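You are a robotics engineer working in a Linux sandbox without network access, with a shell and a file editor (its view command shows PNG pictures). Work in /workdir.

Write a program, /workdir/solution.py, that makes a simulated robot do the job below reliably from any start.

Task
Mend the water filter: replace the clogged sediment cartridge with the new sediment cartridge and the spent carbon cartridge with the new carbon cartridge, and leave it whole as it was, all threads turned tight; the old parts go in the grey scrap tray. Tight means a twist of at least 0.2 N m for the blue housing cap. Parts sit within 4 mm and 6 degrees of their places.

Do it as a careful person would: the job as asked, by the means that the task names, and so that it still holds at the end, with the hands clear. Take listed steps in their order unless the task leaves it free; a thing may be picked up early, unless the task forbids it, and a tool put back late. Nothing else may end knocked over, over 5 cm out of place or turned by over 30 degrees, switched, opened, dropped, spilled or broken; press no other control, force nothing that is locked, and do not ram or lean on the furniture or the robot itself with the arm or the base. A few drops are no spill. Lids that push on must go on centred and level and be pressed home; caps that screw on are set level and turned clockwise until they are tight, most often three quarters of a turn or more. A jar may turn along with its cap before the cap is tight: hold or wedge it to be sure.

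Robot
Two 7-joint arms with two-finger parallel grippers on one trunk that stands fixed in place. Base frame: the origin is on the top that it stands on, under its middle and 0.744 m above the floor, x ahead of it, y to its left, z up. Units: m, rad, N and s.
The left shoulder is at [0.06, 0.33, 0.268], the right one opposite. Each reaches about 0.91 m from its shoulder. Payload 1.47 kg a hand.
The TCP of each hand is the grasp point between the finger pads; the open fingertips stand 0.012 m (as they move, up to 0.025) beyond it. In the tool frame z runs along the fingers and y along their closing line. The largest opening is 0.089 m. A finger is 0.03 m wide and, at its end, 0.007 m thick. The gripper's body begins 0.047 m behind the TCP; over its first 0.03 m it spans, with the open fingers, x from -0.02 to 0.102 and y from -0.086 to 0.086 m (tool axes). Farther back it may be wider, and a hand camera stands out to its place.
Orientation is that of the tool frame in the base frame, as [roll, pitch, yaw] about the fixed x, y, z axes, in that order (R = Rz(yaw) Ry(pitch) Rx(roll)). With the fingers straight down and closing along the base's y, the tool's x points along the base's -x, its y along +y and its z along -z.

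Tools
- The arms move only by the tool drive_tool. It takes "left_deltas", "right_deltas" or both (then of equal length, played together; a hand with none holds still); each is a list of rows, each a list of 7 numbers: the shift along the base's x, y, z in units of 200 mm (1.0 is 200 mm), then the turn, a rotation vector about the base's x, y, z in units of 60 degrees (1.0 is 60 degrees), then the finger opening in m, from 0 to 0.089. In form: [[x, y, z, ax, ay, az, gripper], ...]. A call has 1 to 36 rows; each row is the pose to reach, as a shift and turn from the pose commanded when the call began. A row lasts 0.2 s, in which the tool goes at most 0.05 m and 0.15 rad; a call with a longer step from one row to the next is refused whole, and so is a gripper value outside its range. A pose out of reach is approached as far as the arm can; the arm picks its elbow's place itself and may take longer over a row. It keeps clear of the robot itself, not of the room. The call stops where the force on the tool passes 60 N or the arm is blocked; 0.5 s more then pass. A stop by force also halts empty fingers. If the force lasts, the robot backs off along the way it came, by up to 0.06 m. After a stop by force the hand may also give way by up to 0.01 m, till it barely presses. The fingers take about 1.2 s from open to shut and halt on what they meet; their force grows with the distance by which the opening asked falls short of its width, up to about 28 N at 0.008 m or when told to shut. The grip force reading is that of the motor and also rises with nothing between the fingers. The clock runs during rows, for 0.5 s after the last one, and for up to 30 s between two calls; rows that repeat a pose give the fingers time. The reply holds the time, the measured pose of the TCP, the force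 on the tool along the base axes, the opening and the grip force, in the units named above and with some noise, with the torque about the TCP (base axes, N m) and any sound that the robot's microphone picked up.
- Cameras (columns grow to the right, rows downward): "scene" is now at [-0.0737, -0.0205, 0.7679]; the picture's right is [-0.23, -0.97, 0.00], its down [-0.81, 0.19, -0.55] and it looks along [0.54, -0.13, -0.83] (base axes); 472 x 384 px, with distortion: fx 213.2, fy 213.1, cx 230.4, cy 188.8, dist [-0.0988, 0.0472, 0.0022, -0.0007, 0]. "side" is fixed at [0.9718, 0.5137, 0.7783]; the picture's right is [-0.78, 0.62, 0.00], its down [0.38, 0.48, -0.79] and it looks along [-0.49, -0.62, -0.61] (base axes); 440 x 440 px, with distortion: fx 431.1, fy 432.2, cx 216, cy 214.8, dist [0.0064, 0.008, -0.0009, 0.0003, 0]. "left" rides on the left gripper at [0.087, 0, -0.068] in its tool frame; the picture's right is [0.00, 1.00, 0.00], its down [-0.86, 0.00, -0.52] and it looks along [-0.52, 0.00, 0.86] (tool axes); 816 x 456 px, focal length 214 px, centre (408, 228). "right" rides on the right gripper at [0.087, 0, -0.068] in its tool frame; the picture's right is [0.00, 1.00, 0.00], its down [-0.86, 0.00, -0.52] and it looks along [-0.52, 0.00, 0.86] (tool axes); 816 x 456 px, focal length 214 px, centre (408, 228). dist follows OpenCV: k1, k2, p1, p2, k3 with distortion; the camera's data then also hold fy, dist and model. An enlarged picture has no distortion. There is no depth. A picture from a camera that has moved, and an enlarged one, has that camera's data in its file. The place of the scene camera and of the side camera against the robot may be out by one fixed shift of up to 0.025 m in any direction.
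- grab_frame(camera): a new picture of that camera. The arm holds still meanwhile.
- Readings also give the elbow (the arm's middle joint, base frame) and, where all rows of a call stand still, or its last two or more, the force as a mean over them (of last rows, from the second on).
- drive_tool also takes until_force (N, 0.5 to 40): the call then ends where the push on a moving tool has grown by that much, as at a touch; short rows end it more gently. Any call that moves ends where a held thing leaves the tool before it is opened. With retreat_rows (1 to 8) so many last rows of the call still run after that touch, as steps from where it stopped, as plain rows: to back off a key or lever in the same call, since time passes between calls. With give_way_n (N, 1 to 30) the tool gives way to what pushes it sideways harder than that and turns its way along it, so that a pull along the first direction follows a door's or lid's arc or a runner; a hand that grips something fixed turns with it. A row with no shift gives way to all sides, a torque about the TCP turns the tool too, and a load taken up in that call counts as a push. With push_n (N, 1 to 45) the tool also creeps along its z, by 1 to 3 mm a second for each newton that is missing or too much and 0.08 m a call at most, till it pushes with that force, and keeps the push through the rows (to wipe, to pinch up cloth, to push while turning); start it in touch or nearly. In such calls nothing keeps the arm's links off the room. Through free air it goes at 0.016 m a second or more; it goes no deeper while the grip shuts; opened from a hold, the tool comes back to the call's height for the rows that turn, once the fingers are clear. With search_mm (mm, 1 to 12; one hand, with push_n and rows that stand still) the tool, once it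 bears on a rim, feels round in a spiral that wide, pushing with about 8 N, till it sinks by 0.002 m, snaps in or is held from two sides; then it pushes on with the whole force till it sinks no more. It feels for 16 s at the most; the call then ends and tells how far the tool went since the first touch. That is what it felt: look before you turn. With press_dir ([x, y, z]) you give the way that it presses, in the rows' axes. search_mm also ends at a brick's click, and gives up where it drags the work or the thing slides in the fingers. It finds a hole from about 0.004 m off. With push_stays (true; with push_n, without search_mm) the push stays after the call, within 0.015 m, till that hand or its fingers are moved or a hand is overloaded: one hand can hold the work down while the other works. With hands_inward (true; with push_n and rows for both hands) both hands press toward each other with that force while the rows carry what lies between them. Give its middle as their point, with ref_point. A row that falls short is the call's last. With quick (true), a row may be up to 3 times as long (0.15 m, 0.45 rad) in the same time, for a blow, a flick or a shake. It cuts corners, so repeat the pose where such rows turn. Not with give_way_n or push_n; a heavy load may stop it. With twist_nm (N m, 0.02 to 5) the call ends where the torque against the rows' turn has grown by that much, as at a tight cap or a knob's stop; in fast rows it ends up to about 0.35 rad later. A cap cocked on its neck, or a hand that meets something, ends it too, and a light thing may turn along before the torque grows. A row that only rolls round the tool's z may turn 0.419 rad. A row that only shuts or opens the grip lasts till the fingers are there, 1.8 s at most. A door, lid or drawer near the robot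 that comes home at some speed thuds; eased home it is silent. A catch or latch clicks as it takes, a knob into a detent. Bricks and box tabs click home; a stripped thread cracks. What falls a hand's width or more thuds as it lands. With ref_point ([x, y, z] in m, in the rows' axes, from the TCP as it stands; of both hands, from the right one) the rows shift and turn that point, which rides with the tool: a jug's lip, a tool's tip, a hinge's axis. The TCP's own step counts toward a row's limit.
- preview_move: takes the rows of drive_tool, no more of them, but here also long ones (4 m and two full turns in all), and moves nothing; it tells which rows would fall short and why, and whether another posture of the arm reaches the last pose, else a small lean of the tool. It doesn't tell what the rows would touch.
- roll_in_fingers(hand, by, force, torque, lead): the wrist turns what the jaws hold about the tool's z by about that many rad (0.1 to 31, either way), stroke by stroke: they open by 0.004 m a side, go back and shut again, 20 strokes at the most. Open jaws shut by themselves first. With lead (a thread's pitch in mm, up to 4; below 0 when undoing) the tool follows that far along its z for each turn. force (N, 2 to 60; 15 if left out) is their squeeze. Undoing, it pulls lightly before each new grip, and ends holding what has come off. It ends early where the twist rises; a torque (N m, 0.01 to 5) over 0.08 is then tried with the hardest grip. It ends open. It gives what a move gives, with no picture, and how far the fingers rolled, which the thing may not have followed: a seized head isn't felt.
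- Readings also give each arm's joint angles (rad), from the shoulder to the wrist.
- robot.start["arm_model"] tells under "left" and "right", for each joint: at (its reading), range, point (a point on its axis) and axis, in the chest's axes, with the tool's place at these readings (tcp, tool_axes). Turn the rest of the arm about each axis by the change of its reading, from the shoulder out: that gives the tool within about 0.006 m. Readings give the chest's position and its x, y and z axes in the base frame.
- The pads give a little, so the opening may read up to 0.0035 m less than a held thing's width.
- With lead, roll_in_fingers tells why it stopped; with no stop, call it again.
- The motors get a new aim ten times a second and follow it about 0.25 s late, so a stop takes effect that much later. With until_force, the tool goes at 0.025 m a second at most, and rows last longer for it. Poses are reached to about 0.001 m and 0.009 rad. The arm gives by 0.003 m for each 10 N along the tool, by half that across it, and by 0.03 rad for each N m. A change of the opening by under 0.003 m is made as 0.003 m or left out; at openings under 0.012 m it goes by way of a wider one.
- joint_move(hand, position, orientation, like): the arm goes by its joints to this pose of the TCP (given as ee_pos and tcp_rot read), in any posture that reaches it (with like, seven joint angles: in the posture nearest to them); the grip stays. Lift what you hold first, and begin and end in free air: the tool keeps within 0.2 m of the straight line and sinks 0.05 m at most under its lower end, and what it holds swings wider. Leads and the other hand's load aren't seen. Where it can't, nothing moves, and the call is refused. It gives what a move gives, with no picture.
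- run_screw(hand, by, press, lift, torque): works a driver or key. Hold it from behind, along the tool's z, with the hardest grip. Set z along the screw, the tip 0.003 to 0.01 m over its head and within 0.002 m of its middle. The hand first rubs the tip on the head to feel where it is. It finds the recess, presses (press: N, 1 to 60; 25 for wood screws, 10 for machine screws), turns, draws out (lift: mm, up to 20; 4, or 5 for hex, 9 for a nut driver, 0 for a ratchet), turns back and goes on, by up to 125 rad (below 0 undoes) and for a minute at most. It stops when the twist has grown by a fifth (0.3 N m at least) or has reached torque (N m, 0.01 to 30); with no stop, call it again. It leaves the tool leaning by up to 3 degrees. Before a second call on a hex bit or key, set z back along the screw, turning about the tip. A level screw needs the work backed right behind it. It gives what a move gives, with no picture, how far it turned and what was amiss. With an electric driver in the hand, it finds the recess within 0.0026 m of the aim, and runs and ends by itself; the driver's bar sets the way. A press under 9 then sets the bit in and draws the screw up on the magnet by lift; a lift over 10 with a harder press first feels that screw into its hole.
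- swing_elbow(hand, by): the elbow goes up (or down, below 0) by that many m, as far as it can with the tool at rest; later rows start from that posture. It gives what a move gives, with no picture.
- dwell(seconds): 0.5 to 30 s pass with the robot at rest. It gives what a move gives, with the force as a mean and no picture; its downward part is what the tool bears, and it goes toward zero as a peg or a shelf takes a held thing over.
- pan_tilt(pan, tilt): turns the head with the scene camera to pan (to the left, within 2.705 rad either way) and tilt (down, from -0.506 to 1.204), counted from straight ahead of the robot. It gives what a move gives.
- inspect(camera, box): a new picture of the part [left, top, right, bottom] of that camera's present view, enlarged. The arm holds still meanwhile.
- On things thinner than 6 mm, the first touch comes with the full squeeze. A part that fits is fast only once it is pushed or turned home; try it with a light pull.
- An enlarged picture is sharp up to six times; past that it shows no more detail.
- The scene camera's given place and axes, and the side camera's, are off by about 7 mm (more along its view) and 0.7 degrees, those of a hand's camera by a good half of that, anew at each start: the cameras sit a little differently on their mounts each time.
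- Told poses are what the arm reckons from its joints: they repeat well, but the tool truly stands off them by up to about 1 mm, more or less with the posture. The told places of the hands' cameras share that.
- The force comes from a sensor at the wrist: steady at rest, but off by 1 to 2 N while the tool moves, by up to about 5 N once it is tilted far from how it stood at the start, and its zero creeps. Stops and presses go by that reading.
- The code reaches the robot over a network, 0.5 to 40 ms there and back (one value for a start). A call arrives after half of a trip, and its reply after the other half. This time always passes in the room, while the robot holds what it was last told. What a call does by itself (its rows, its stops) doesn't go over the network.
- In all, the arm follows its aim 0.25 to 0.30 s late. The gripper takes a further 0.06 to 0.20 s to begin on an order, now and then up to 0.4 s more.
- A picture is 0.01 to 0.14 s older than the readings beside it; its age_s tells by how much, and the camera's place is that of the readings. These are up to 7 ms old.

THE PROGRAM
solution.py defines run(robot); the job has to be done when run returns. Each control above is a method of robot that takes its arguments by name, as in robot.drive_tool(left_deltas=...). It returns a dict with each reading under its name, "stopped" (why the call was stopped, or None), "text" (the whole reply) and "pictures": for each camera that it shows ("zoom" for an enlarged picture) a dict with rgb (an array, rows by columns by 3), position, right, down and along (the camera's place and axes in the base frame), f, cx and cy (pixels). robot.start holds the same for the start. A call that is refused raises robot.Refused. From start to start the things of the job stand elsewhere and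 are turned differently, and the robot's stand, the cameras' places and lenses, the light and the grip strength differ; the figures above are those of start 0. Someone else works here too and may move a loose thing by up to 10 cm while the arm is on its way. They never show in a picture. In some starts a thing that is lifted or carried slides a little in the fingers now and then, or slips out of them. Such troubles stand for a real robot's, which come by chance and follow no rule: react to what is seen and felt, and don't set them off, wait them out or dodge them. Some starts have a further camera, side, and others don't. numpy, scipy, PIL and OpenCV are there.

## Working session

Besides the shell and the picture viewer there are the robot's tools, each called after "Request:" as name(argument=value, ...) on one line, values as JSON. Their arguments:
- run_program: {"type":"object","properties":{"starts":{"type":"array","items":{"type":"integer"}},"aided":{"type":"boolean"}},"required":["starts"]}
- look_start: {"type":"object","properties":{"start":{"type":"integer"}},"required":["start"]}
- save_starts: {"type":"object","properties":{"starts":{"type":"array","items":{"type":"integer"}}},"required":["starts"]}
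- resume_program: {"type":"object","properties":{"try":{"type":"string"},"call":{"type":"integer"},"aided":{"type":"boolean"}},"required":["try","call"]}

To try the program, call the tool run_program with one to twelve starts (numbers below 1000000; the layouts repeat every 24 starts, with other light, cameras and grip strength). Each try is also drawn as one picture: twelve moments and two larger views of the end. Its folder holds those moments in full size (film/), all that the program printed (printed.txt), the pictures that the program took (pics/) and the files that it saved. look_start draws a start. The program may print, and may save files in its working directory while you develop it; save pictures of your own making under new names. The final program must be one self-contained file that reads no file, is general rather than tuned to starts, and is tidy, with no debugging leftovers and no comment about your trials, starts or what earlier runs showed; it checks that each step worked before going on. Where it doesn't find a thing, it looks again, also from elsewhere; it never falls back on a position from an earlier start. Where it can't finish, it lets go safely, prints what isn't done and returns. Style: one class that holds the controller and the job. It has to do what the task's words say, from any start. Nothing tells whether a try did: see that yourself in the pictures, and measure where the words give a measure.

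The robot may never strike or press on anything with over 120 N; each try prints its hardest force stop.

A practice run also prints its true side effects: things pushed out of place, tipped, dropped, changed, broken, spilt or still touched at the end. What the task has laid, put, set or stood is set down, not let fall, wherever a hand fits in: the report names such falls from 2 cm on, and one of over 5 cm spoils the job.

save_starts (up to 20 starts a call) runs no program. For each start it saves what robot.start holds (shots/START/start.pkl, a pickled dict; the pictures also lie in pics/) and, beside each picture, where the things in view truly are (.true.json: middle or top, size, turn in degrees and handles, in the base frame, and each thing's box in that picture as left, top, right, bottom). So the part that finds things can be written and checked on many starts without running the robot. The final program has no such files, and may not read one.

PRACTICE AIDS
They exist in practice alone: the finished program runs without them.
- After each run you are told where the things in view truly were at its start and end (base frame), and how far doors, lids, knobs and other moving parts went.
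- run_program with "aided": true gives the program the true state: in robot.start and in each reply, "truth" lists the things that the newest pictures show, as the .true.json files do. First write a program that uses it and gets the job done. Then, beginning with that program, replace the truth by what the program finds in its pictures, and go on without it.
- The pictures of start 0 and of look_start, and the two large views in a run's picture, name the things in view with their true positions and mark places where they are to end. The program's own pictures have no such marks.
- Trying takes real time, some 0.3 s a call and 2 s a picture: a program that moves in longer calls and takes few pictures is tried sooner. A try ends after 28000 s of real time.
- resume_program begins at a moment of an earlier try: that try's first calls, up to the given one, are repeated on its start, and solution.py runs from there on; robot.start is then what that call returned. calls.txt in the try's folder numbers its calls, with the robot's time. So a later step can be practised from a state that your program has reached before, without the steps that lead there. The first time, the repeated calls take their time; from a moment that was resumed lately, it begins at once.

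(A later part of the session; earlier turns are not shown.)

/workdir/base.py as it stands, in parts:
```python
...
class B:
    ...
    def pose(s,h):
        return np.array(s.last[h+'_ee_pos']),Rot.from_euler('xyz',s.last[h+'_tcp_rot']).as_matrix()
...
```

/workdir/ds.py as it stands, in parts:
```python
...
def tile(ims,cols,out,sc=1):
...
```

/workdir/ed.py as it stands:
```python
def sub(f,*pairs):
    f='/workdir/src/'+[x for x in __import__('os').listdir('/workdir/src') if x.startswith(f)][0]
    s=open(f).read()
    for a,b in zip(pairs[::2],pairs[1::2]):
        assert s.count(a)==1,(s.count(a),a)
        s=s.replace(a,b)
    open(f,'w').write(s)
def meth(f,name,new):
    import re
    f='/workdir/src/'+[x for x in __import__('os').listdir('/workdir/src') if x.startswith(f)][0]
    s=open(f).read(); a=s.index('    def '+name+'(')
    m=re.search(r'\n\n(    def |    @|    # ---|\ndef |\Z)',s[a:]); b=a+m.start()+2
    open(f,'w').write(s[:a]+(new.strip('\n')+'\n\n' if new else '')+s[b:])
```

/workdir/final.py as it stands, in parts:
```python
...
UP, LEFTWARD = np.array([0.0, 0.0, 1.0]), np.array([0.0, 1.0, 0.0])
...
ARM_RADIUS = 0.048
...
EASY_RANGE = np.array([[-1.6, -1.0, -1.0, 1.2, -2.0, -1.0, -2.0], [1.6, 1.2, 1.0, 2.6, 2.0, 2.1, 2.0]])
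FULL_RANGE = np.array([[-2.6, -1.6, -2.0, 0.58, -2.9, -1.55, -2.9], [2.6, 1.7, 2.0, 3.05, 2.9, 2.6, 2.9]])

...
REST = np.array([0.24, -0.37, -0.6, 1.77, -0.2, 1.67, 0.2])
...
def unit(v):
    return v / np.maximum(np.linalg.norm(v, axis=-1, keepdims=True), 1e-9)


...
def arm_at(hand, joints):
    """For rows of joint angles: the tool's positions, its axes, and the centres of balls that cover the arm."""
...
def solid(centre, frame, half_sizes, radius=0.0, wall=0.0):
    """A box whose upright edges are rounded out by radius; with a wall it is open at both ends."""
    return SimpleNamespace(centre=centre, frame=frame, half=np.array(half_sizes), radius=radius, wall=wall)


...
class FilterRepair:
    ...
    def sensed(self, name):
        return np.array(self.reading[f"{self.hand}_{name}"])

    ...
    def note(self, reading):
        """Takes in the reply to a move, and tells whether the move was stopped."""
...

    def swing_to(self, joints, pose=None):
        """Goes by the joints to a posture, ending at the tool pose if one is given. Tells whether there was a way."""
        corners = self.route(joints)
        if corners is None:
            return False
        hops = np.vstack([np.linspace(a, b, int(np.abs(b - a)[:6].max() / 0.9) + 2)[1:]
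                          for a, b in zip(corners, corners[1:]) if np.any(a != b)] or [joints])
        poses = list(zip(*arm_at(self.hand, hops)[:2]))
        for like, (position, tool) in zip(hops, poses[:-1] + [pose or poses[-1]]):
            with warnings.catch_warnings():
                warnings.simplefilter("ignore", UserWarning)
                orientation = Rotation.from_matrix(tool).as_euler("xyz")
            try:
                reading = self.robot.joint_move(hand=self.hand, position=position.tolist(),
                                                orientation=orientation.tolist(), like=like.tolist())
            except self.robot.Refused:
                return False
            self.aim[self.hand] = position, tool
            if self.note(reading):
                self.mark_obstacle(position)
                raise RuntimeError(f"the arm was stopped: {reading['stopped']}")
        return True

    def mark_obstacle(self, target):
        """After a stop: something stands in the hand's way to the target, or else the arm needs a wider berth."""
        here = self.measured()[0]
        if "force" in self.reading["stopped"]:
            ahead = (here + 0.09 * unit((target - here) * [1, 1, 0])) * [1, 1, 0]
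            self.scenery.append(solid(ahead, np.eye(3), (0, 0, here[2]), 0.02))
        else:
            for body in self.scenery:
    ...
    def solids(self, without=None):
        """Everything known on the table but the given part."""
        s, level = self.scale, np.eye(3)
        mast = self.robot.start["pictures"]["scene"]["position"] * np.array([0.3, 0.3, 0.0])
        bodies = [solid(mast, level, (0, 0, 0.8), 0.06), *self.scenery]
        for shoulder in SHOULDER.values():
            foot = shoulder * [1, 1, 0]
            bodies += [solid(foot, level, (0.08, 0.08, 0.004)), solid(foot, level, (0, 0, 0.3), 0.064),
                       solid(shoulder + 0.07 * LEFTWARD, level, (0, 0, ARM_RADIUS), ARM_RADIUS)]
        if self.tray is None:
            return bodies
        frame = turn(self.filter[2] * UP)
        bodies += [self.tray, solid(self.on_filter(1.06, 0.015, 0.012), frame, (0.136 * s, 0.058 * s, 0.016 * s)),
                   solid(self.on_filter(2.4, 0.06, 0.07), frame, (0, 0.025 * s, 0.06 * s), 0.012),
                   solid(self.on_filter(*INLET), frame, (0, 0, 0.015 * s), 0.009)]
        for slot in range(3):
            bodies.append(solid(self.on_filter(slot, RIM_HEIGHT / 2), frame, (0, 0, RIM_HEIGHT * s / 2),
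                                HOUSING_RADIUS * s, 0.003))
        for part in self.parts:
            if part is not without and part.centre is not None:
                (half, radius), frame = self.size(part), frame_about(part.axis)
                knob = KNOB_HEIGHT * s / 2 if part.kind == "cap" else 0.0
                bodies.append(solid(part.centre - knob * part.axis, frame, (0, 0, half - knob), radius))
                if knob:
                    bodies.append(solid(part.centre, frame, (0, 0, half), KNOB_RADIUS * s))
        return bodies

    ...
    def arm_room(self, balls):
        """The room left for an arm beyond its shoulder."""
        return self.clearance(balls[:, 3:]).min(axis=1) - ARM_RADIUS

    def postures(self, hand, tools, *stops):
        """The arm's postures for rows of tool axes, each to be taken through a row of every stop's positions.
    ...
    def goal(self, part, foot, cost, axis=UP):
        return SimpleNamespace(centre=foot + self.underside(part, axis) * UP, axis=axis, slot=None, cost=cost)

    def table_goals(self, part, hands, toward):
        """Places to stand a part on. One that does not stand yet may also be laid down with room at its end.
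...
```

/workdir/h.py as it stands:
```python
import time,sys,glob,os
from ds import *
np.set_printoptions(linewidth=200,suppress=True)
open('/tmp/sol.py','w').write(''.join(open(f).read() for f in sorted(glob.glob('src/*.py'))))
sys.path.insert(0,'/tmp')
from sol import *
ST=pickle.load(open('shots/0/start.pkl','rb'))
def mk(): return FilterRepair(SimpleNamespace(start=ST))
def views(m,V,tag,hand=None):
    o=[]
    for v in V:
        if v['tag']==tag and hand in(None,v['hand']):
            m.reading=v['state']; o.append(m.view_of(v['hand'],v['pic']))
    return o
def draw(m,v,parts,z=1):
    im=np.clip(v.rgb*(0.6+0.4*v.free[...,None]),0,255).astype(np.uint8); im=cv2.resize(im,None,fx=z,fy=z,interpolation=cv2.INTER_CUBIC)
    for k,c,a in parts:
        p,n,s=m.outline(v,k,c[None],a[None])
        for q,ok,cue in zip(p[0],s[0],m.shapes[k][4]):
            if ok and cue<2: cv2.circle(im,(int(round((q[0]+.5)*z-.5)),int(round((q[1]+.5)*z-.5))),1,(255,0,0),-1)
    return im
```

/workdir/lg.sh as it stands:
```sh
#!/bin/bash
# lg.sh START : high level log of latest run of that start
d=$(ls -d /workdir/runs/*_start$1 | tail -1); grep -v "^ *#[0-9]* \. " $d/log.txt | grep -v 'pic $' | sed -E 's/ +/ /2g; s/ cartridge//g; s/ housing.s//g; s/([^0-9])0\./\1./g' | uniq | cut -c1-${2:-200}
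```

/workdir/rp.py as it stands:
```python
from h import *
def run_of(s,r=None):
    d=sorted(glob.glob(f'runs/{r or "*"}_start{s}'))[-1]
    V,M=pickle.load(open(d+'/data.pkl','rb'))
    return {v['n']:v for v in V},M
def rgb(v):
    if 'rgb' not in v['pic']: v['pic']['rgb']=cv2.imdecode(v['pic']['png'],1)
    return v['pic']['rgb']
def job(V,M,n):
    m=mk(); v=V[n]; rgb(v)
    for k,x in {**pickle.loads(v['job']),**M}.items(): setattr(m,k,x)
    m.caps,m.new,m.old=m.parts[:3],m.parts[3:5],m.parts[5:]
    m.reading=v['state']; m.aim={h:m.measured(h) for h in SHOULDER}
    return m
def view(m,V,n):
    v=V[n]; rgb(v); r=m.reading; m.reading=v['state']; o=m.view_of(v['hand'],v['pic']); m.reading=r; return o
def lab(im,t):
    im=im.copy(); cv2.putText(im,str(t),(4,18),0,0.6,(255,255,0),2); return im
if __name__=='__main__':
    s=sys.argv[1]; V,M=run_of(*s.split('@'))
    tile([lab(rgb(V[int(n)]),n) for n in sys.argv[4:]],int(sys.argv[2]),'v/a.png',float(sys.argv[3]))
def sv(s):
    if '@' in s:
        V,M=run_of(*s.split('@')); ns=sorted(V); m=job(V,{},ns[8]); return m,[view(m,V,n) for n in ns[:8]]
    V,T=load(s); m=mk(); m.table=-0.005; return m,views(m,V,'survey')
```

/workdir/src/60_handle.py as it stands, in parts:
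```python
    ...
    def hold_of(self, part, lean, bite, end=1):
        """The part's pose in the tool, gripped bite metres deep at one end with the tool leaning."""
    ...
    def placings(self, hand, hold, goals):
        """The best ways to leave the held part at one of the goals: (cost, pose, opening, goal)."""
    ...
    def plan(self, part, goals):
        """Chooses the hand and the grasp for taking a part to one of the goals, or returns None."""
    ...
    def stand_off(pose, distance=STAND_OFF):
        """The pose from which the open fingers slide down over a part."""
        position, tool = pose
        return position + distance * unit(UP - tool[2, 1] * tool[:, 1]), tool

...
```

Request:
run_program(starts=[63,111,106,135,130,101], aided=true)

```text
start 63: the program ran to its end; ended at 262 s after 112 calls; force stops 0; side effects: none; picture: runs/024_start63/film.png
truly, at the start (base frame, m): three stage water filter middle [0.51, -0.217, 0.056], turned 32.0 degrees; new sediment cartridge middle [0.045, -0.231, 0.015], turned 91.0 degrees; new carbon cartridge middle [0.257, -0.269, 0.065], turned -41.0 degrees; resin cartridge middle [0.586, -0.184, 0.087], turned 32.0 degrees; blue housing cap middle [0.437, -0.278, 0.142], turned 32.0 degrees; blue housing cap middle [0.512, -0.231, 0.142], turned 32.0 degrees; blue housing cap middle [0.586, -0.184, 0.142], turned 32.0 degrees; clogged sediment cartridge middle [0.437, -0.278, 0.087], turned 32.0 degrees; spent carbon cartridge middle [0.512, -0.231, 0.087], turned 32.0 degrees; filter scrap top [0.817, -0.143, -0.004], turned 11.0 degrees; cartridge board middle [0.201, -0.215, -0.003], turned 0.0 degrees; water filter leaflet middle [0.496, 0.209, 0.125], turned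 12.0 degrees
truly, at the end (base frame, m): three stage water filter middle [0.51, -0.217, 0.056], turned 32.0 degrees; new sediment cartridge middle [0.045, -0.231, 0.015], turned 91.0 degrees; new carbon cartridge middle [0.257, -0.269, 0.065], turned -41.0 degrees; resin cartridge middle [0.586, -0.184, 0.087], turned 32.0 degrees; blue housing cap middle [0.437, -0.278, 0.142], turned 32.0 degrees; blue housing cap middle [0.512, -0.231, 0.142], turned 32.0 degrees; blue housing cap middle [0.586, -0.184, 0.142], turned 32.0 degrees; clogged sediment cartridge middle [0.437, -0.278, 0.087], turned 32.0 degrees; spent carbon cartridge middle [0.512, -0.231, 0.087], turned 32.0 degrees; filter scrap top [0.817, -0.143, -0.004], turned 11.0 degrees; cartridge board middle [0.201, -0.215, -0.003], turned 0.0 degrees
Trouble: there is no free way for the arm. | Trouble: the filter was not found again. | Trouble: the filter was not found again. | Trouble: no hand can grip the new sediment cartridge where it is. | Trouble: no hand can grip the new sediment cartridge where it is. |  sim 262.2 wall 384

start 111: the program ran to its end; ended at 398 s after 188 calls; force stops 0; side effects: none; picture: runs/024_start111/film.png
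truly, at the start (base frame, m): three stage water filter middle [0.51, -0.217, 0.056], turned 32.0 degrees; new sediment cartridge middle [0.054, -0.23, 0.015], turned 91.0 degrees; new carbon cartridge middle [0.257, -0.269, 0.065], turned -41.0 degrees; resin cartridge middle [0.586, -0.184, 0.087], turned 32.0 degrees; blue housing cap middle [0.437, -0.278, 0.142], turned 32.0 degrees; blue housing cap middle [0.512, -0.231, 0.142], turned 32.0 degrees; blue housing cap middle [0.586, -0.184, 0.142], turned 32.0 degrees; clogged sediment cartridge middle [0.437, -0.278, 0.087], turned 32.0 degrees; spent carbon cartridge middle [0.512, -0.231, 0.087], turned 32.0 degrees; filter scrap top [0.817, -0.143, -0.004], turned 11.0 degrees; water filter leaflet middle [0.498, 0.206, 0.125], turned 12.0 degrees; cartridge board middle [0.201, -0.215, -0.003], turned 0.0 degrees
truly, at the end (base frame, m): three stage water filter middle [0.51, -0.217, 0.056], turned 32.0 degrees; new sediment cartridge middle [0.338, -0.08, 0.055], turned 140.0 degrees; new carbon cartridge middle [0.257, -0.269, 0.065], turned -41.0 degrees; resin cartridge middle [0.586, -0.184, 0.087], turned 32.0 degrees; blue housing cap middle [0.437, -0.278, 0.142], turned 32.0 degrees; blue housing cap middle [0.512, -0.231, 0.142], turned 32.0 degrees; blue housing cap middle [0.586, -0.184, 0.142], turned 32.0 degrees; clogged sediment cartridge middle [0.437, -0.278, 0.087], turned 32.0 degrees; spent carbon cartridge middle [0.512, -0.231, 0.087], turned 32.0 degrees; filter scrap top [0.817, -0.143, -0.004], turned 11.0 degrees; cartridge board middle [0.201, -0.215, -0.003], turned 0.0 degrees
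Trouble: the new sediment cartridge slipped out of the fingers. |  sim 398.0 wall 485

start 106: the program ran to its end; ended at 129 s after 65 calls; force stops 0; side effects: none; picture: runs/024_start106/film.png
truly, at the start (base frame, m): three stage water filter middle [0.612, -0.057, 0.063], turned 112.0 degrees; new sediment cartridge middle [0.433, -0.393, 0.062], turned -124.0 degrees; new carbon cartridge middle [0.651, -0.232, 0.046], turned -162.0 degrees; resin cartridge middle [0.593, 0.023, 0.093], turned 112.0 degrees; blue housing cap middle [0.659, -0.139, 0.151], turned -130.0 degrees; blue housing cap middle [0.626, -0.058, 0.15], turned 168.0 degrees; blue housing cap middle [0.593, 0.023, 0.149], turned 112.0 degrees; clogged sediment cartridge middle [0.659, -0.139, 0.093], turned 112.0 degrees; spent carbon cartridge middle [0.626, -0.058, 0.093], turned 112.0 degrees; filter scrap top [0.496, 0.223, 0.003], turned 90.0 degrees; water filter leaflet middle [0.21, -0.068, 0.132], turned 92.0 degrees; grey scrap tray middle [0.496, 0.223, 0.017], turned 90.0 degrees
truly, at the end (base frame, m): three stage water filter middle [0.612, -0.057, 0.063], turned 112.0 degrees; new sediment cartridge middle [0.433, -0.393, 0.062], turned -124.0 degrees; new carbon cartridge middle [0.512, -0.224, 0.062], turned -173.0 degrees; resin cartridge middle [0.593, 0.023, 0.093], turned 112.0 degrees; blue housing cap middle [0.659, -0.139, 0.151], turned -130.0 degrees; blue housing cap middle [0.626, -0.058, 0.15], turned 168.0 degrees; blue housing cap middle [0.593, 0.023, 0.149], turned 112.0 degrees; clogged sediment cartridge middle [0.659, -0.139, 0.093], turned 112.0 degrees; spent carbon cartridge middle [0.626, -0.058, 0.093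], turned 112.0 degrees; filter scrap top [0.496, 0.223, 0.003], turned 90.0 degrees; cartridge board middle [0.571, -0.358, 0.004], turned 93.0 degrees; water filter leaflet middle [0.21, -0.068, 0.132], turned 92.0 degrees
Trouble: the new carbon cartridge cannot be taken to its place. |  sim 128.8 wall 217

start 135: the program ran to its end; ended at 666 s after 290 calls; force stops 0; side effects: none; picture: runs/024_start135/film.png
truly, at the start (base frame, m): three stage water filter middle [0.51, -0.217, 0.056], turned 32.0 degrees; new sediment cartridge middle [0.063, -0.23, 0.015], turned 90.0 degrees; new carbon cartridge middle [0.257, -0.269, 0.065], turned -41.0 degrees; resin cartridge middle [0.586, -0.184, 0.087], turned 32.0 degrees; blue housing cap middle [0.437, -0.278, 0.142], turned 32.0 degrees; blue housing cap middle [0.512, -0.231, 0.142], turned 32.0 degrees; blue housing cap middle [0.586, -0.184, 0.142], turned 32.0 degrees; clogged sediment cartridge middle [0.437, -0.278, 0.087], turned 32.0 degrees; spent carbon cartridge middle [0.512, -0.231, 0.087], turned 32.0 degrees; filter scrap top [0.817, -0.143, -0.004], turned 11.0 degrees; water filter leaflet middle [0.497, 0.203, 0.125], turned 13.0 degrees; cartridge board middle [0.201, -0.215, -0.003], turned 0.0 degrees
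truly, at the end (base frame, m): three stage water filter middle [0.51, -0.217, 0.056], turned 32.0 degrees; new sediment cartridge middle [0.025, -0.166, 0.015], turned -37.0 degrees; new carbon cartridge middle [0.257, -0.269, 0.065], turned -41.0 degrees; resin cartridge middle [0.586, -0.184, 0.087], turned 32.0 degrees; blue housing cap middle [0.437, -0.278, 0.142], turned 32.0 degrees; blue housing cap middle [0.512, -0.231, 0.142], turned 32.0 degrees; blue housing cap middle [0.586, -0.184, 0.142], turned 32.0 degrees; clogged sediment cartridge middle [0.437, -0.278, 0.087], turned 32.0 degrees; spent carbon cartridge middle [0.512, -0.231, 0.087], turned 32.0 degrees; filter scrap top [0.817, -0.143, -0.004], turned 11.0 degrees; cartridge board middle [0.201, -0.215, -0.003], turned 0.0 degrees; grey scrap tray middle [0.817, -0.143, 0.008], turned 11.0 degrees
Trouble: the new sediment cartridge cannot be taken to its place. | Trouble: the new sediment cartridge cannot be taken to its place. | Trouble: the new sediment cartridge cannot be taken to its place. | Trouble: the new sediment cartridge cannot be taken to its place. | Trouble: the new sediment cartridge cannot be taken to its place. | Trouble: the new sediment cartridge cannot be taken to its place. | Trouble: the new sediment cartridge cannot be taken to its place. | Trouble: the new sediment cartridge cannot be taken to its place. | Trouble: the new sediment cartridge cannot be taken to its place. | Trouble: the new carbon cartridge is nowhere to be seen. |  sim 665.8 wall 804

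start 130: the program ran to its end; ended at 105 s after 53 calls; force stops 0; side effects: none; picture: runs/024_start130/film.png
truly, at the start (base frame, m): three stage water filter middle [0.612, -0.057, 0.063], turned 112.0 degrees; new sediment cartridge middle [0.433, -0.393, 0.062], turned -125.0 degrees; new carbon cartridge middle [0.64, -0.22, 0.055], turned -156.0 degrees; resin cartridge middle [0.593, 0.023, 0.093], turned 112.0 degrees; blue housing cap middle [0.659, -0.139, 0.151], turned -130.0 degrees; blue housing cap middle [0.626, -0.058, 0.15], turned 168.0 degrees; blue housing cap middle [0.593, 0.023, 0.149], turned 112.0 degrees; clogged sediment cartridge middle [0.659, -0.139, 0.093], turned 112.0 degrees; spent carbon cartridge middle [0.626, -0.058, 0.093], turned 112.0 degrees; filter scrap top [0.496, 0.222, 0.003], turned 90.0 degrees; water filter leaflet middle [0.21, -0.068, 0.132], turned 92.0 degrees; cartridge board middle [0.571, -0.356, 0.004], turned 94.0 degrees; grey scrap tray middle [0.496, 0.222, 0.017], turned 90.0 degrees
truly, at the end (base frame, m): three stage water filter middle [0.612, -0.057, 0.063], turned 112.0 degrees; new sediment cartridge middle [0.433, -0.393, 0.062], turned -125.0 degrees; new carbon cartridge middle [0.49, -0.152, 0.062], turned -81.0 degrees; resin cartridge middle [0.593, 0.023, 0.093], turned 112.0 degrees; blue housing cap middle [0.659, -0.139, 0.151], turned -130.0 degrees; blue housing cap middle [0.626, -0.058, 0.15], turned 168.0 degrees; blue housing cap middle [0.593, 0.023, 0.149], turned 112.0 degrees; clogged sediment cartridge middle [0.659, -0.139, 0.093], turned 112.0 degrees; spent carbon cartridge middle [0.626, -0.058, 0.093], turned 112.0 degrees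; filter scrap top [0.496, 0.222, 0.003], turned 90.0 degrees; cartridge board middle [0.571, -0.356, 0.004], turned 94.0 degrees; water filter leaflet middle [0.21, -0.068, 0.132], turned 92.0 degrees; grey scrap tray middle [0.496, 0.222, 0.017], turned 90.0 degrees
 sim 105.2 wall 193

start 101: the program ran to its end; ended at 104 s after 56 calls; force stops 0; side effects: none; picture: runs/024_start101/film.png
truly, at the start (base frame, m): three stage water filter middle [0.578, -0.077, 0.06], turned 70.0 degrees; new sediment cartridge middle [0.628, -0.553, 0.022], turned -4.0 degrees; new carbon cartridge middle [0.573, -0.271, 0.059], turned 108.0 degrees; resin cartridge middle [0.615, -0.007, 0.09], turned 70.0 degrees; blue housing cap middle [0.559, -0.165, 0.145], turned -160.0 degrees; blue housing cap middle [0.587, -0.086, 0.144], turned 167.0 degrees; blue housing cap middle [0.615, -0.007, 0.143], turned 70.0 degrees; clogged sediment cartridge middle [0.559, -0.165, 0.09], turned 70.0 degrees; spent carbon cartridge middle [0.587, -0.086, 0.09], turned 70.0 degrees; filter scrap top [0.593, 0.194, 0.004], turned 79.0 degrees; water filter leaflet middle [0.217, -0.052, 0.133], turned 82.0 degrees; cartridge board middle [0.518, -0.401, 0.005], turned 86.0 degrees
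truly, at the end (base frame, m): three stage water filter middle [0.578, -0.077, 0.06], turned 70.0 degrees; new sediment cartridge middle [0.573, -0.389, 0.07], turned -54.0 degrees; new carbon cartridge middle [0.573, -0.271, 0.059], turned 108.0 degrees; resin cartridge middle [0.615, -0.007, 0.09], turned 70.0 degrees; blue housing cap middle [0.559, -0.165, 0.145], turned -160.0 degrees; blue housing cap middle [0.587, -0.086, 0.144], turned 167.0 degrees; blue housing cap middle [0.615, -0.007, 0.143], turned 70.0 degrees; clogged sediment cartridge middle [0.559, -0.165, 0.09], turned 70.0 degrees; spent carbon cartridge middle [0.587, -0.086, 0.09], turned 70.0 degrees; filter scrap top [0.593, 0.194, 0.004], turned 79.0 degrees; cartridge board middle [0.518, -0.401, 0.005], turned 86.0 degrees; water filter leaflet middle [0.217, -0.052, 0.133], turned 82.0 degrees
 sim 103.5 wall 180
```

```bash
cd /workdir && cat > lj.sh <<'E'
#!/bin/bash
# lj.sh START[@RUN] pattern before after [width]: compact lines round the first match
s=${1%@*}; r=${1#*@}; [ "$r" = "$1" ] && r='*'
d=$(ls -d /workdir/runs/${r}_start$s | tail -1); uniq $d/log.txt | grep -v 'pic $' | grep -m${6:-1} -B$3 -A$4 -E "$2" | sed -E 's/ F\[[^]]*\] T\[[^]]*\]//; s/ g[-.0-9]+ ez[.0-9]+//; s/ +/ /g; s/, /,/g; s/([^0-9])0\./\1./g; s/ housing.s| cartridge//g; s/array//g; s/ hand would fall short//; s/; no clear.*//' | cut -c1-${5:-170}
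E
chmod +x lj.sh; ./lj.sh 63 '!!' 12 3; echo; ./lj.sh 63 '> push_clear' 0 12; echo; ./lj.sh 135 '!!' 12 0; echo; ./lj.sh 106 '!!' 6 0; echo;  ./lj.sh 96 '!!' 8 0
```

```text
 = search <new sediment [ .0399 -.2203 .0325] [ .97 -.08 -.23]> [ .0399 -.2203 .0325] -> [[.4982,[ .0464 -.2311 .0121],[-.9993 -.0369 . ]],[.4976,[ .0464 -.2314 .0123],[.
 = polish <new sediment [ .0453 -.2319 .0132] [1. .03 .01]> -> .2525 (.1s)
 > restand <new sediment [ .0453 -.2319 .0132] [1. .03 .01]> [V,V,V] [ .4373 -.2772 .086 ]
 = plan <new sediment [ .0453 -.2319 .0132] [1. .03 .01]> -> None (1.3s)
 = plan <new sediment [ .0453 -.2319 .0132] [1. .03 .01]> -> None (1.2s)
 > push_clear <new sediment [ .0453 -.2319 .0132] [1. .03 .01]>
 #27 . r t72.0 p[.1746,-.1406,.3385] q[1.02,-.88,.0,2.42,-.0,1.61,-1.46] w.0 
 #28 . rJ t77.0 p[.1226,-.2265,.4662] q[.44,-1.06,-.07,2.1,-2.8,-1.49,1.12] w.0 
 #29 . rJ t81.7 p[.0214,-.1248,.371] q[1.75,-1.21,.0,2.53,.0,1.49,-1.84] w.0 
 #30 . rJ t83.3 p[-.127,-.1868,.2445] q[2.47,-.83,.03,2.65,.0,1.36,-2.23] w.0 
 #31 . rJ t84.9 p[-.0556,-.2398,.0831] q[2.42,-.03,.08,2.65,-.01,1.36,-2.2] w.0 
 #32 preview right: row 1,2 (row 1: the arm would meet the robot's body; short by .026 m and .0 rad; another posture of the arm reaches the last pose)
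 !! push_clear: there is no free way for the arm
Trouble: there is no free way for the arm.
> recover
 !! recover: the filter was not found again

 > push_clear <new sediment [ .0453 -.2319 .0132] [1. .03 .01]>
 #27 . r t72.0 p[.1746,-.1406,.3385] q[1.02,-.88,.0,2.42,-.0,1.61,-1.46] w.0 
 #28 . rJ t77.0 p[.1226,-.2265,.4662] q[.44,-1.06,-.07,2.1,-2.8,-1.49,1.12] w.0 
 #29 . rJ t81.7 p[.0214,-.1248,.371] q[1.75,-1.21,.0,2.53,.0,1.49,-1.84] w.0 
 #30 . rJ t83.3 p[-.127,-.1868,.2445] q[2.47,-.83,.03,2.65,.0,1.36,-2.23] w.0 
 #31 . rJ t84.9 p[-.0556,-.2398,.0831] q[2.42,-.03,.08,2.65,-.01,1.36,-2.2] w.0 
 #32 preview right: row 1,2 (row 1: the arm would meet the robot's body; short by .026 m and .0 rad; another posture of the arm reaches the last pose)
 !! push_clear: there is no free way for the arm
Trouble: there is no free way for the arm.
> recover
 !! recover: the filter was not found again
Trouble: the filter was not found again.
> recover

 #134 . rJ t292.6 p[.3844,-.5287,.4233] q[.22,-.36,-.59,1.77,-.19,1.67,.19] w.0889 
 #135 . l t293.7 p[.3839,.529,.4226] q[.21,-.36,-.58,1.77,-.19,1.67,.18] w.0694 
 #136 . lJ t296.3 p[.6302,.3558,.3794] q[.43,-.07,-.32,1.92,-.69,.86,.39] w.0694 
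 #137 . lJ t298.0 p[.5429,-.0778,.2305] q[.77,.22,-.16,2.06,-1.2,.07,.59] w.0694 
 #138 . lJ t300.4 p[.0591,-.1513,.0875] q[1.06,.51,.04,2.21,-1.7,-.73,.79] w.0694 
 = polish <new sediment [ .0314 -.1707 .0131] [-.6 -.8 .01]> -> .3060 (.2s)
 #141 . l t302.1 p[.0587,-.1524,.0874] q[1.07,.52,.03,2.19,-1.73,-.74,.83] w.0694 
 #142 . l t305.5 p[.0514,-.1466,.0227] q[1.02,.68,.08,2.25,-1.49,-.7,.49] w.0694 {'until_force': 5} 
 #143 . l t307.6 p[.0517,-.1472,.0235] q[1.02,.68,.08,2.26,-1.49,-.7,.49] w.0456 
 #144 . l t308.9 p[.0515,-.1468,.0381] q[1.02,.63,.08,2.26,-1.54,-.7,.56] w.0456 {'until_force': 7} 
 #145 . l t310.1 p[.0521,-.1468,.0742] q[1.03,.53,.08,2.24,-1.66,-.7,.73] w.0456 
 > set_down [goal[ .332 -.152 .052],goal[ .332 -.152 .012],goal[ .332 -.152 .012]..56]
 !! carry_to: the new sediment cannot be taken to its place

 #37 . r t81.2 p[.6506,-.2814,.1025] q[.21,.76,-.54,1.54,1.13,1.44,-2.49] w.0701 
 #38 . r t84.5 p[.659,-.2797,.0379] q[.17,.89,-.48,1.48,1.18,1.38,-2.55] w.0701 {'until_force': 5} 
 #39 . r t86.4 p[.6591,-.2798,.0376] q[.17,.89,-.48,1.49,1.18,1.38,-2.55] w.0454 
 #40 . r t87.8 p[.66,-.2833,.0522] q[.16,.87,-.48,1.48,1.16,1.4,-2.53] w.0454 {'until_force': 7} 
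 #41 . r t89.7 p[.6612,-.2918,.0876] q[.17,.82,-.52,1.48,1.14,1.45,-2.5] w.0454 
 > set_down [goal[ .512 -.212 .062],goal[ .512 -.212 .022],goal[ .512 -.212 .022]..56]
 !! carry_to: the new carbon cannot be taken to its place

 REFUSED joint_move it found no way there; nothing moved {'position': ([ .35,-.22,.45]),'like': ([ 1.15,.24,-. ,1.26,-.19,1.27,-1.95])}
 REFUSED joint_move it found no way there; nothing moved {'position': ([ .31,-.19,.55]),'like': ([ .75,.11,.6 ,1.24,-.53,1.35,-1.78])}
 REFUSED joint_move it found no way there; nothing moved {'position': ([ .31,-.19,.54]),'like': ([ .68,.02,.6 ,1.39,-.44,1.18,-2.33])}
 REFUSED joint_move it found no way there; nothing moved {'position': ([ .35,-.21,.45]),'like': ([ 1.12,.15,-. ,1.4 ,-.12,1.12,-2.5 ])}
 REFUSED joint_move it found no way there; nothing moved {'position': ([ .36,-.21,.43]),'like': ([ 1.56,.22,-.6 ,1.4 ,.2 ,1.13,-2.69])}
 REFUSED joint_move it found no way there; nothing moved {'position': ([ .35,-.21,.45]),'like': ([ 1.13,.19,-. ,1.34,-.16,1.19,-2.22])}
 REFUSED joint_move it found no way there; nothing moved {'position': ([ .31,-.19,.55]),'like': ([ .72,.06,.6 ,1.32,-.49,1.26,-2.05])}
 REFUSED joint_move it found no way there; nothing moved {'position': ([ .36,-.22,.43]),'like': ([ 1.56,.26,-.6 ,1.34,.17,1.19,-2.4 ])}
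 !! carry_to: the new sediment cannot be taken to its place
```

```bash
cd /workdir && ./lj.sh 96 'REFUSED' 6 2; ./lj.sh 96 '!!' 0 8; echo; ./lg.sh 135 150 | grep -v "= search\|locate\|restand" | sed -n 10,26p; echo; ./lg.sh 111 150 | grep -v "= search\|locate\|restand" | sed -n 10,44p
```

```text
 #125 . l t234.8 p[.1429,-.1977,.19] q[1.31,.21,.04,1.92,.22,.97,1.75] w.068 
 #126 . l t238.2 p[.1429,-.1971,.126] q[1.3,.3,.06,2.0,.24,.81,1.71] w.068 {'until_force': 5} 
 #127 . l t240.1 p[.1429,-.1973,.126] q[1.3,.3,.06,2.0,.24,.81,1.71] w.0436 
 #128 . l t241.7 p[.1427,-.1974,.1416] q[1.3,.27,.06,1.98,.24,.85,1.72] w.0436 {'until_force': 7} 
 #129 . l t243.0 p[.1429,-.197,.176] q[1.29,.22,.06,1.94,.22,.94,1.74] w.0436 
 #130 . lJ t244.3 p[.1446,-.2041,.2557] q[1.28,.08,.07,1.94,.22,.94,1.75] w.0436 
 REFUSED joint_move it found no way there; nothing moved {'position': ([ .35,-.22,.45]),'like': ([ 1.15,.24,-. ,1.26,-.19,1.27,-1.95])}
 REFUSED joint_move it found no way there; nothing moved {'position': ([ .31,-.19,.55]),'like': ([ .75,.11,.6 ,1.24,-.53,1.35,-1.78])}
 REFUSED joint_move it found no way there; nothing moved {'position': ([ .31,-.19,.54]),'like': ([ .68,.02,.6 ,1.39,-.44,1.18,-2.33])}
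 !! carry_to: the new sediment cannot be taken to its place
Trouble: the new sediment cannot be taken to its place.
> recover
 #131 . l t248.1 p[.1444,-.2043,.2603] q[1.28,.07,.07,1.94,.22,.94,1.75] w.0436 
 > set_down [goal[ .224 -.236 .053],goal[ .128 -.02 .053],goal[ .188 -.008 .053]..8]
 #132 . lJ t249.5 p[.1424,-.1998,.3414] q[1.27,-.08,.09,1.93,.22,.95,1.75] w.0436 
 #133 . lJ t252.2 p[.2141,-.2245,.4395] q[.91,.22,.59,1.27,-.36,1.45,.18] w.0436 
 #134 . lJ t253.7 p[.224,-.2384,.164] q[.92,.72,.58,1.27,-.35,1.46,.18] w.0436 
 = carry_to -> [[[ .2247 -.2388 .1143],z[-.05 .19 -.98]],.0684] (.2s)

> stand_up <new sediment [ .0622 -.2282 .011 ] [1. .01 . ]>
  = polish <new sediment [ .0624 -.2311 .0127] [-1. -.01 .01]> -> .3191 (.1s)
  = plan <new sediment [ .0624 -.2311 .0127] [-1. -.01 .01]> -> plan(left c4.18 hold([.0508 . .0311],[-.949 -. -.315]) open .070 [[ .1205 -.2271 .0254
  > pick plan(left c4.18 hold([.0508 . .0311],[-.949 -. -.315]) open .070 [[ .1205 -.2271 .0254],z[-.32 -.25 -.92]]) [V,V,V]
   #31 preview left hand would fall short: row 1, 2 (row 1: the arm would meet the robot's body; short by .011 m and .0 rad; no clear posture reaches 
   #33 preview left hand would fall short: row 1, 2 (row 1: the arm would meet the robot's body; short by .016 m and .0 rad; no clear posture reaches 
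  = plan <new sediment [ .0624 -.2311 .0127] [-1. -.01 .01]> -> plan(left c3.68 hold([.0508 . .0311],[-.949 -. -.315]) open .070 [[ .1205 -.2271 .0254
  > pick plan(left c3.68 hold([.0508 . .0311],[-.949 -. -.315]) open .070 [[ .1205 -.2271 .0254],z[-.32 -.25 -.92]]) [V,V,V]
   #36 preview left hand would fall short: row 1, 2 (row 1: the arm would meet the robot's body; short by .016 m and .0 rad; no clear posture reaches 
   #38 preview left hand would fall short: row 1, 2 (row 1: the arm would meet the robot's body; short by .016 m and .0 rad; no clear posture reaches 
  > push_clear <new sediment [ .0624 -.2311 .0127] [-1. -.01 .01]>
  #55 pic TRUE new sediment[.039, -.213, .015]y102t90
  = polish <new sediment [ .0394 -.2134 .0119] [-.97 -.23 . ]> -> .4181 (.2s)
  = plan <new sediment [ .0394 -.2134 .0119] [-.97 -.23 . ]> -> plan(left c1.67 hold([.0312 . .0445],[-.717 -. -.697]) open .070 [[ .0914 -.2012 .0219
  > pick plan(left c1.67 hold([.0312 . .0445],[-.717 -. -.697]) open .070 [[ .0914 -.2012 .0219],z[-.68 -.16 -.72]]) [V,V,V]
  = plan <new sediment [ .0394 -.2134 .0119] [-.97 -.23 . ]> -> plan(left c1.67 hold([.0312 . .0445],[-.717 -. -.697]) open .070 [[ .0914 -.2012 .0219
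  > pick plan(left c1.67 hold([.0312 . .0445],[-.717 -. -.697]) open .070 [[ .0914 -.2012 .0219],z[-.68 -.16 -.72]]) [V,V,V]

> stand_up <new sediment [ .047 -.2238 .0201] [ .98 -.05 -.21]>
  = polish <new sediment [ .0561 -.2299 .0099] [-1. -.02 . ]> -> .2738 (.2s)
  = plan <new sediment [ .0561 -.2299 .0099] [-1. -.02 . ]> -> None (1.2s)
  = plan <new sediment [ .0561 -.2299 .0099] [-1. -.02 . ]> -> None (1.1s)
  > push_clear <new sediment [ .0561 -.2299 .0099] [-1. -.02 . ]>
  > scan .0000
   #43 pic TRUE new sediment[.038, -.2, .015]y114t90
  = polish <new sediment [ .0402 -.1984 .0105] [-.91 -.41 . ]> -> .3465 (.1s)
  = plan <new sediment [ .0402 -.1984 .0105] [-.91 -.41 . ]> -> plan(left c1.47 hold([.0154 . .0292],[-.717 -. -.697]) open .070 [[ .0688 -.1856 .0206
  > pick plan(left c1.47 hold([.0154 . .0292],[-.717 -. -.697]) open .070 [[ .0688 -.1856 .0206],z[-.64 -.28 -.72]]) [V,V,V]
  = plan <new sediment [ .0402 -.1984 .0105] [-.91 -.41 . ]> -> plan(left c.97 hold([.0154 . .0292],[-.717 -. -.697]) open .070 [[ .0688 -.1856 .0206]
  > pick plan(left c.97 hold([.0154 . .0292],[-.717 -. -.697]) open .070 [[ .0688 -.1856 .0206],z[-.64 -.28 -.72]]) [V,V,V]
  > push_clear <new sediment [ .0402 -.1984 .0105] [-.91 -.41 . ]>
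  #89 pic TRUE new sediment[.03, -.185, .015]y129t90
  = polish <new sediment [ .0277 -.1831 .0073] [-.77 -.63 .02]> -> .4757 (.1s)
  = plan <new sediment [ .0277 -.1831 .0073] [-.77 -.63 .02]> -> plan(left c1.24 hold([.0154 . .0292],[-.717 -. -.697]) open .070 [[ .0521 -.1631 .017
  > pick plan(left c1.24 hold([.0154 . .0292],[-.717 -. -.697]) open .070 [[ .0521 -.1631 .017 ],z[-.55 -.45 -.71]]) [V,V,V]
  = plan <new sediment [ .0277 -.1831 .0073] [-.77 -.63 .02]> -> plan(left c1.24 hold([.0154 . .0292],[-.717 -. -.697]) open .070 [[ .0521 -.1631 .017
  > pick plan(left c1.24 hold([.0154 . .0292],[-.717 -. -.697]) open .070 [[ .0521 -.1631 .017 ],z[-.55 -.45 -.71]]) [V,V,V]
  > push_clear <new sediment [ .0277 -.1831 .0073] [-.77 -.63 .02]>
  #115 pic TRUE new sediment[.008, -.164, .015]y152t90
  = polish <new sediment [ .0107 -.1614 .0128] [.48 .88 .03]> -> .5802 (.1s)
  = plan <new sediment [ .0107 -.1614 .0128] [.48 .88 .03]> -> plan(left c2.57 hold([-.0204 . .021 ],[ .949 -. -.315]) open .070 [[ .0275 -.1414 .026 
  > pick plan(left c2.57 hold([-.0204 . .021 ],[ .949 -. -.315]) open .070 [[ .0275 -.1414 .026 ],z[-.46 -.08 -.89]]) [V,V,V]
   = polish <new sediment [ .0108 -.1613 .0128] [.48 .88 .03]> -> .2334 (.2s)
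  > set_down [goal[ .332 -.152 .049],goal[ .332 -.152 .009],goal[ .332 -.152 .009]..56]
    REFUSED joint_move it found no way there; nothing moved {'position': array([ .38, -.09, .3 ]), 'like': array([ .07, .33, .6 , 1.66, .65, 1.44, -2.
    !! carry_to: the new sediment slipped out of the fingers
Trouble: the new sediment slipped out of the fingers.
> recover
 #139 pic TRUE new sediment[.478, -.094, .015]y-6t90
 = refit_filter -> True [ .5131 -.2308 6.8471] (.9s)
> stand_up <new sediment [ .2767 -.1277 .0264] [. . 1.]>
  = polish <new sediment [ .4787 -.0938 .0104] [-.11 -.99 . ]> -> .5058 (.1s)
  = plan <new sediment [ .4787 -.0938 .0104] [-.11 -.99 . ]> -> plan(left c1.98 hold([.0154 . .0292],[-.717 -. -.697]) open .070 [[ .4821 -.0626 .0205
```

```bash
cd /workdir && cat > /tmp/e.py <<'E'
import sys; sys.path.insert(0,'/workdir')
from ed import *
sub('00','''FULL_RANGE = np.array([[-2.6, -1.6, -2.0, 0.58, -2.9, -1.55, -2.9], [2.6, 1.7, 2.0, 3.05, 2.9, 2.6, 2.9]])''','''FULL_RANGE = np.array([[-2.1, -1.6, -2.0, 0.58, -2.6, -1.55, -2.9], [2.1, 1.7, 2.0, 3.05, 2.6, 2.6, 2.9]])''')
sub('20','''        bodies = [solid(mast, level, (0, 0, 0.8), 0.06), *self.scenery]
''','''        behind = solid(np.array([-0.33, 0.0, 0.0]), level, (0.2, 1.0, 0.35))
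        bodies = [solid(mast, level, (0, 0, 0.8), 0.05), behind, *self.scenery]
''','''solid(foot, level, (0, 0, 0.3), 0.064),
                       solid(shoulder + 0.07 * LEFTWARD, level, (0, 0, ARM_RADIUS), ARM_RADIUS)]''','''solid(foot, level, (0, 0, 0.3), 0.064),
                       solid(shoulder + [-0.018, 0.075, 0.025], level, (0, 0, 0.08), 0.058)]''')
meth('10','route','''
    def route(self, goal, plain=True):
        """The joint angles at the corners of a short way to the goal's that keeps clear of things, or None.

        The plain ways only raise the shoulder near their ends; the others take random detours.
        """
        start, width, ways = self.sensed("joint angles"), self.sensed("width"), []
        rises = np.array(sorted(itertools.product((0.0, 0.15, 0.3, 0.5, 0.8), repeat=2), key=sum))
        raised = -rises[..., None] * np.eye(7)[1]
        detours = np.tile(raised[:15], (4, 1, 1)) + self.random.normal(0, 0.25, (60, 2, 7))
        for count, offsets in enumerate([*raised, *detours] if plain else detours):
            corners = np.vstack([start, np.clip([start, goal] + offsets, *FULL_RANGE), goal])
            counts = np.abs(np.diff(corners, axis=0)) @ [20, 20, 16, 16, 8, 10, 4]
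            path = [np.linspace(a, b, int(n) + 2)[1:] for a, b, n in zip(corners, corners[1:], counts)]
            positions, tools, balls = arm_at(self.hand, np.vstack([start, *path]))
            gaps = np.min([*self.gaps(positions, tools, width, self.held), self.arm_room(balls)], axis=0)
            if gaps.min() > min(np.clip(gaps[-1] - 0.002, 0.001, 0.006), gaps[0] - 0.002):
                cost = 1 + (np.maximum(0.045 - gaps, 0) / 0.008) ** 2 + self.shoulder_strain(balls)
                ways.append((cost.sum(), corners))
            if gaps.min() > min(0.045, gaps[0] - 0.001, gaps[-1] - 0.001) > 0.025 or (count > 23 and len(ways) > 3):
                break
        return min(ways, key=lambda way: way[0])[1] if ways else None
''')
meth('10','swing_to','''
    def swing_to(self, joints, pose=None):
        """Goes by the joints to a posture, ending at the tool pose if one is given. Tells whether there was a way."""
        for plain in (True, False, False):
            corners = self.route(joints, plain)
            if corners is None:
                break
            hops = np.vstack([np.linspace(a, b, int(np.abs(b - a)[:6].max() / 0.9) + 2)[1:]
                              for a, b in zip(corners, corners[1:]) if np.any(a != b)] or [joints])
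            poses = list(zip(*arm_at(self.hand, hops)[:2]))
            if all(self.hop(like, *stop) for like, stop in zip(hops, poses[:-1] + [pose or poses[-1]])):
                return True
        return False

    def hop(self, joints, position, tool):
        """One call of joint_move. Tells whether the robot took it."""
        with warnings.catch_warnings():
            warnings.simplefilter("ignore", UserWarning)
            orientation = Rotation.from_matrix(tool).as_euler("xyz")
        try:
            reading = self.robot.joint_move(hand=self.hand, position=position.tolist(),
                                            orientation=orientation.tolist(), like=joints.tolist())
        except self.robot.Refused:
            return False
        self.aim[self.hand] = position, tool
        if self.note(reading):
            self.mark_obstacle(position)
            raise RuntimeError(f"the arm was stopped: {reading['stopped']}")
        return True
''')
E
python3 /tmp/e.py; cat > t28.py <<'E'
from rp import *
def diag(m,goal):
    start=m.sensed('joint angles'); path=np.linspace(start,goal,25); P,T,B=arm_at(m.hand,path)
    G=np.array([*m.gaps(P,T,m.sensed('width'),m.held),m.arm_room(B)]); t=time.time(); r=m.route(goal)
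    print('  ',goal.round(1),'g0',G[:,0].round(3),'gmin',G.min(axis=1).round(3),'gend',G[:,-1].round(3),r is not None,'%.1fs'%(time.time()-t))
V,M=run_of('106','024'); m=job(V,M,36); p=m.parts[4]; m.held=m.hold_of(p,1.25,0.036); m.reading=dict(m.reading); m.reading['right_joint angles']=[.17,.82,-.52,1.48,1.14,1.45,-2.5]; m.reading['right_width']=0.045
for c,(pos,tool),o,g in m.placings('right',m.held,m.table_goals(p,['right'],p.centre))[:5]:
    q,cc=m.postures('right',tool[None],pos[None]+0.05*UP,pos[None]); diag(m,q[cc.argmin(),0])
V,M=run_of('135','024'); m=job(V,M,140); p=m.parts[3]; m.held=m.hold_of(p,0.8,0.058); m.reading=dict(m.reading); m.reading['left_joint angles']=[1.03,.53,.08,2.24,-1.66,-.7,.73]; m.reading['left_width']=0.045
print()
for c,(pos,tool),o,g in m.placings('left',m.held,m.table_goals(p,['left','right'],p.centre))[:4]:
    q,cc=m.postures('left',tool[None],pos[None]+0.05*UP,pos[None]); diag(m,q[cc.argmin(),0])
print(); m.held=None; p.centre=np.array([.0402,-.1984,.0105]); p.axis=unit(np.array([.91,.41,0])); m.reading['left_joint angles']=REST; m.reading['left_width']=0.07
g=m.plan(p,m.table_goals(p,['left','right'],p.centre)); pos,tool=m.stand_off(g.pose); print(g.hand,g.cost)
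q,cc=m.postures('left',tool[None],pos[None],g.pose[0][None]); print(cc.T); diag(m,q[cc.argmin(),0])
E
python3 t28.py
```

```text
Traceback (most recent call last):
  File "/workdir/t28.py", line 8, in <module>
    q,cc=m.postures('right',tool[None],pos[None]+0.05*UP,pos[None]); diag(m,q[cc.argmin(),0])
                                                                     ~~~~^^^^^^^^^^^^^^^^^^^^
  File "/workdir/t28.py", line 4, in diag
    G=np.array([*m.gaps(P,T,m.sensed('width'),m.held),m.arm_room(B)]); t=time.time(); r=m.route(goal)
                                                                                        ~~~~~~~^^^^^^
  File "/tmp/sol.py", line 360, in route
    cost = 1 + (np.maximum(0.045 - gaps, 0) / 0.008) ** 2 + self.shoulder_strain(balls)
                                                            ^^^^^^^^^^^^^^^^^^^^
AttributeError: 'FilterRepair' object has no attribute 'shoulder_strain'
```

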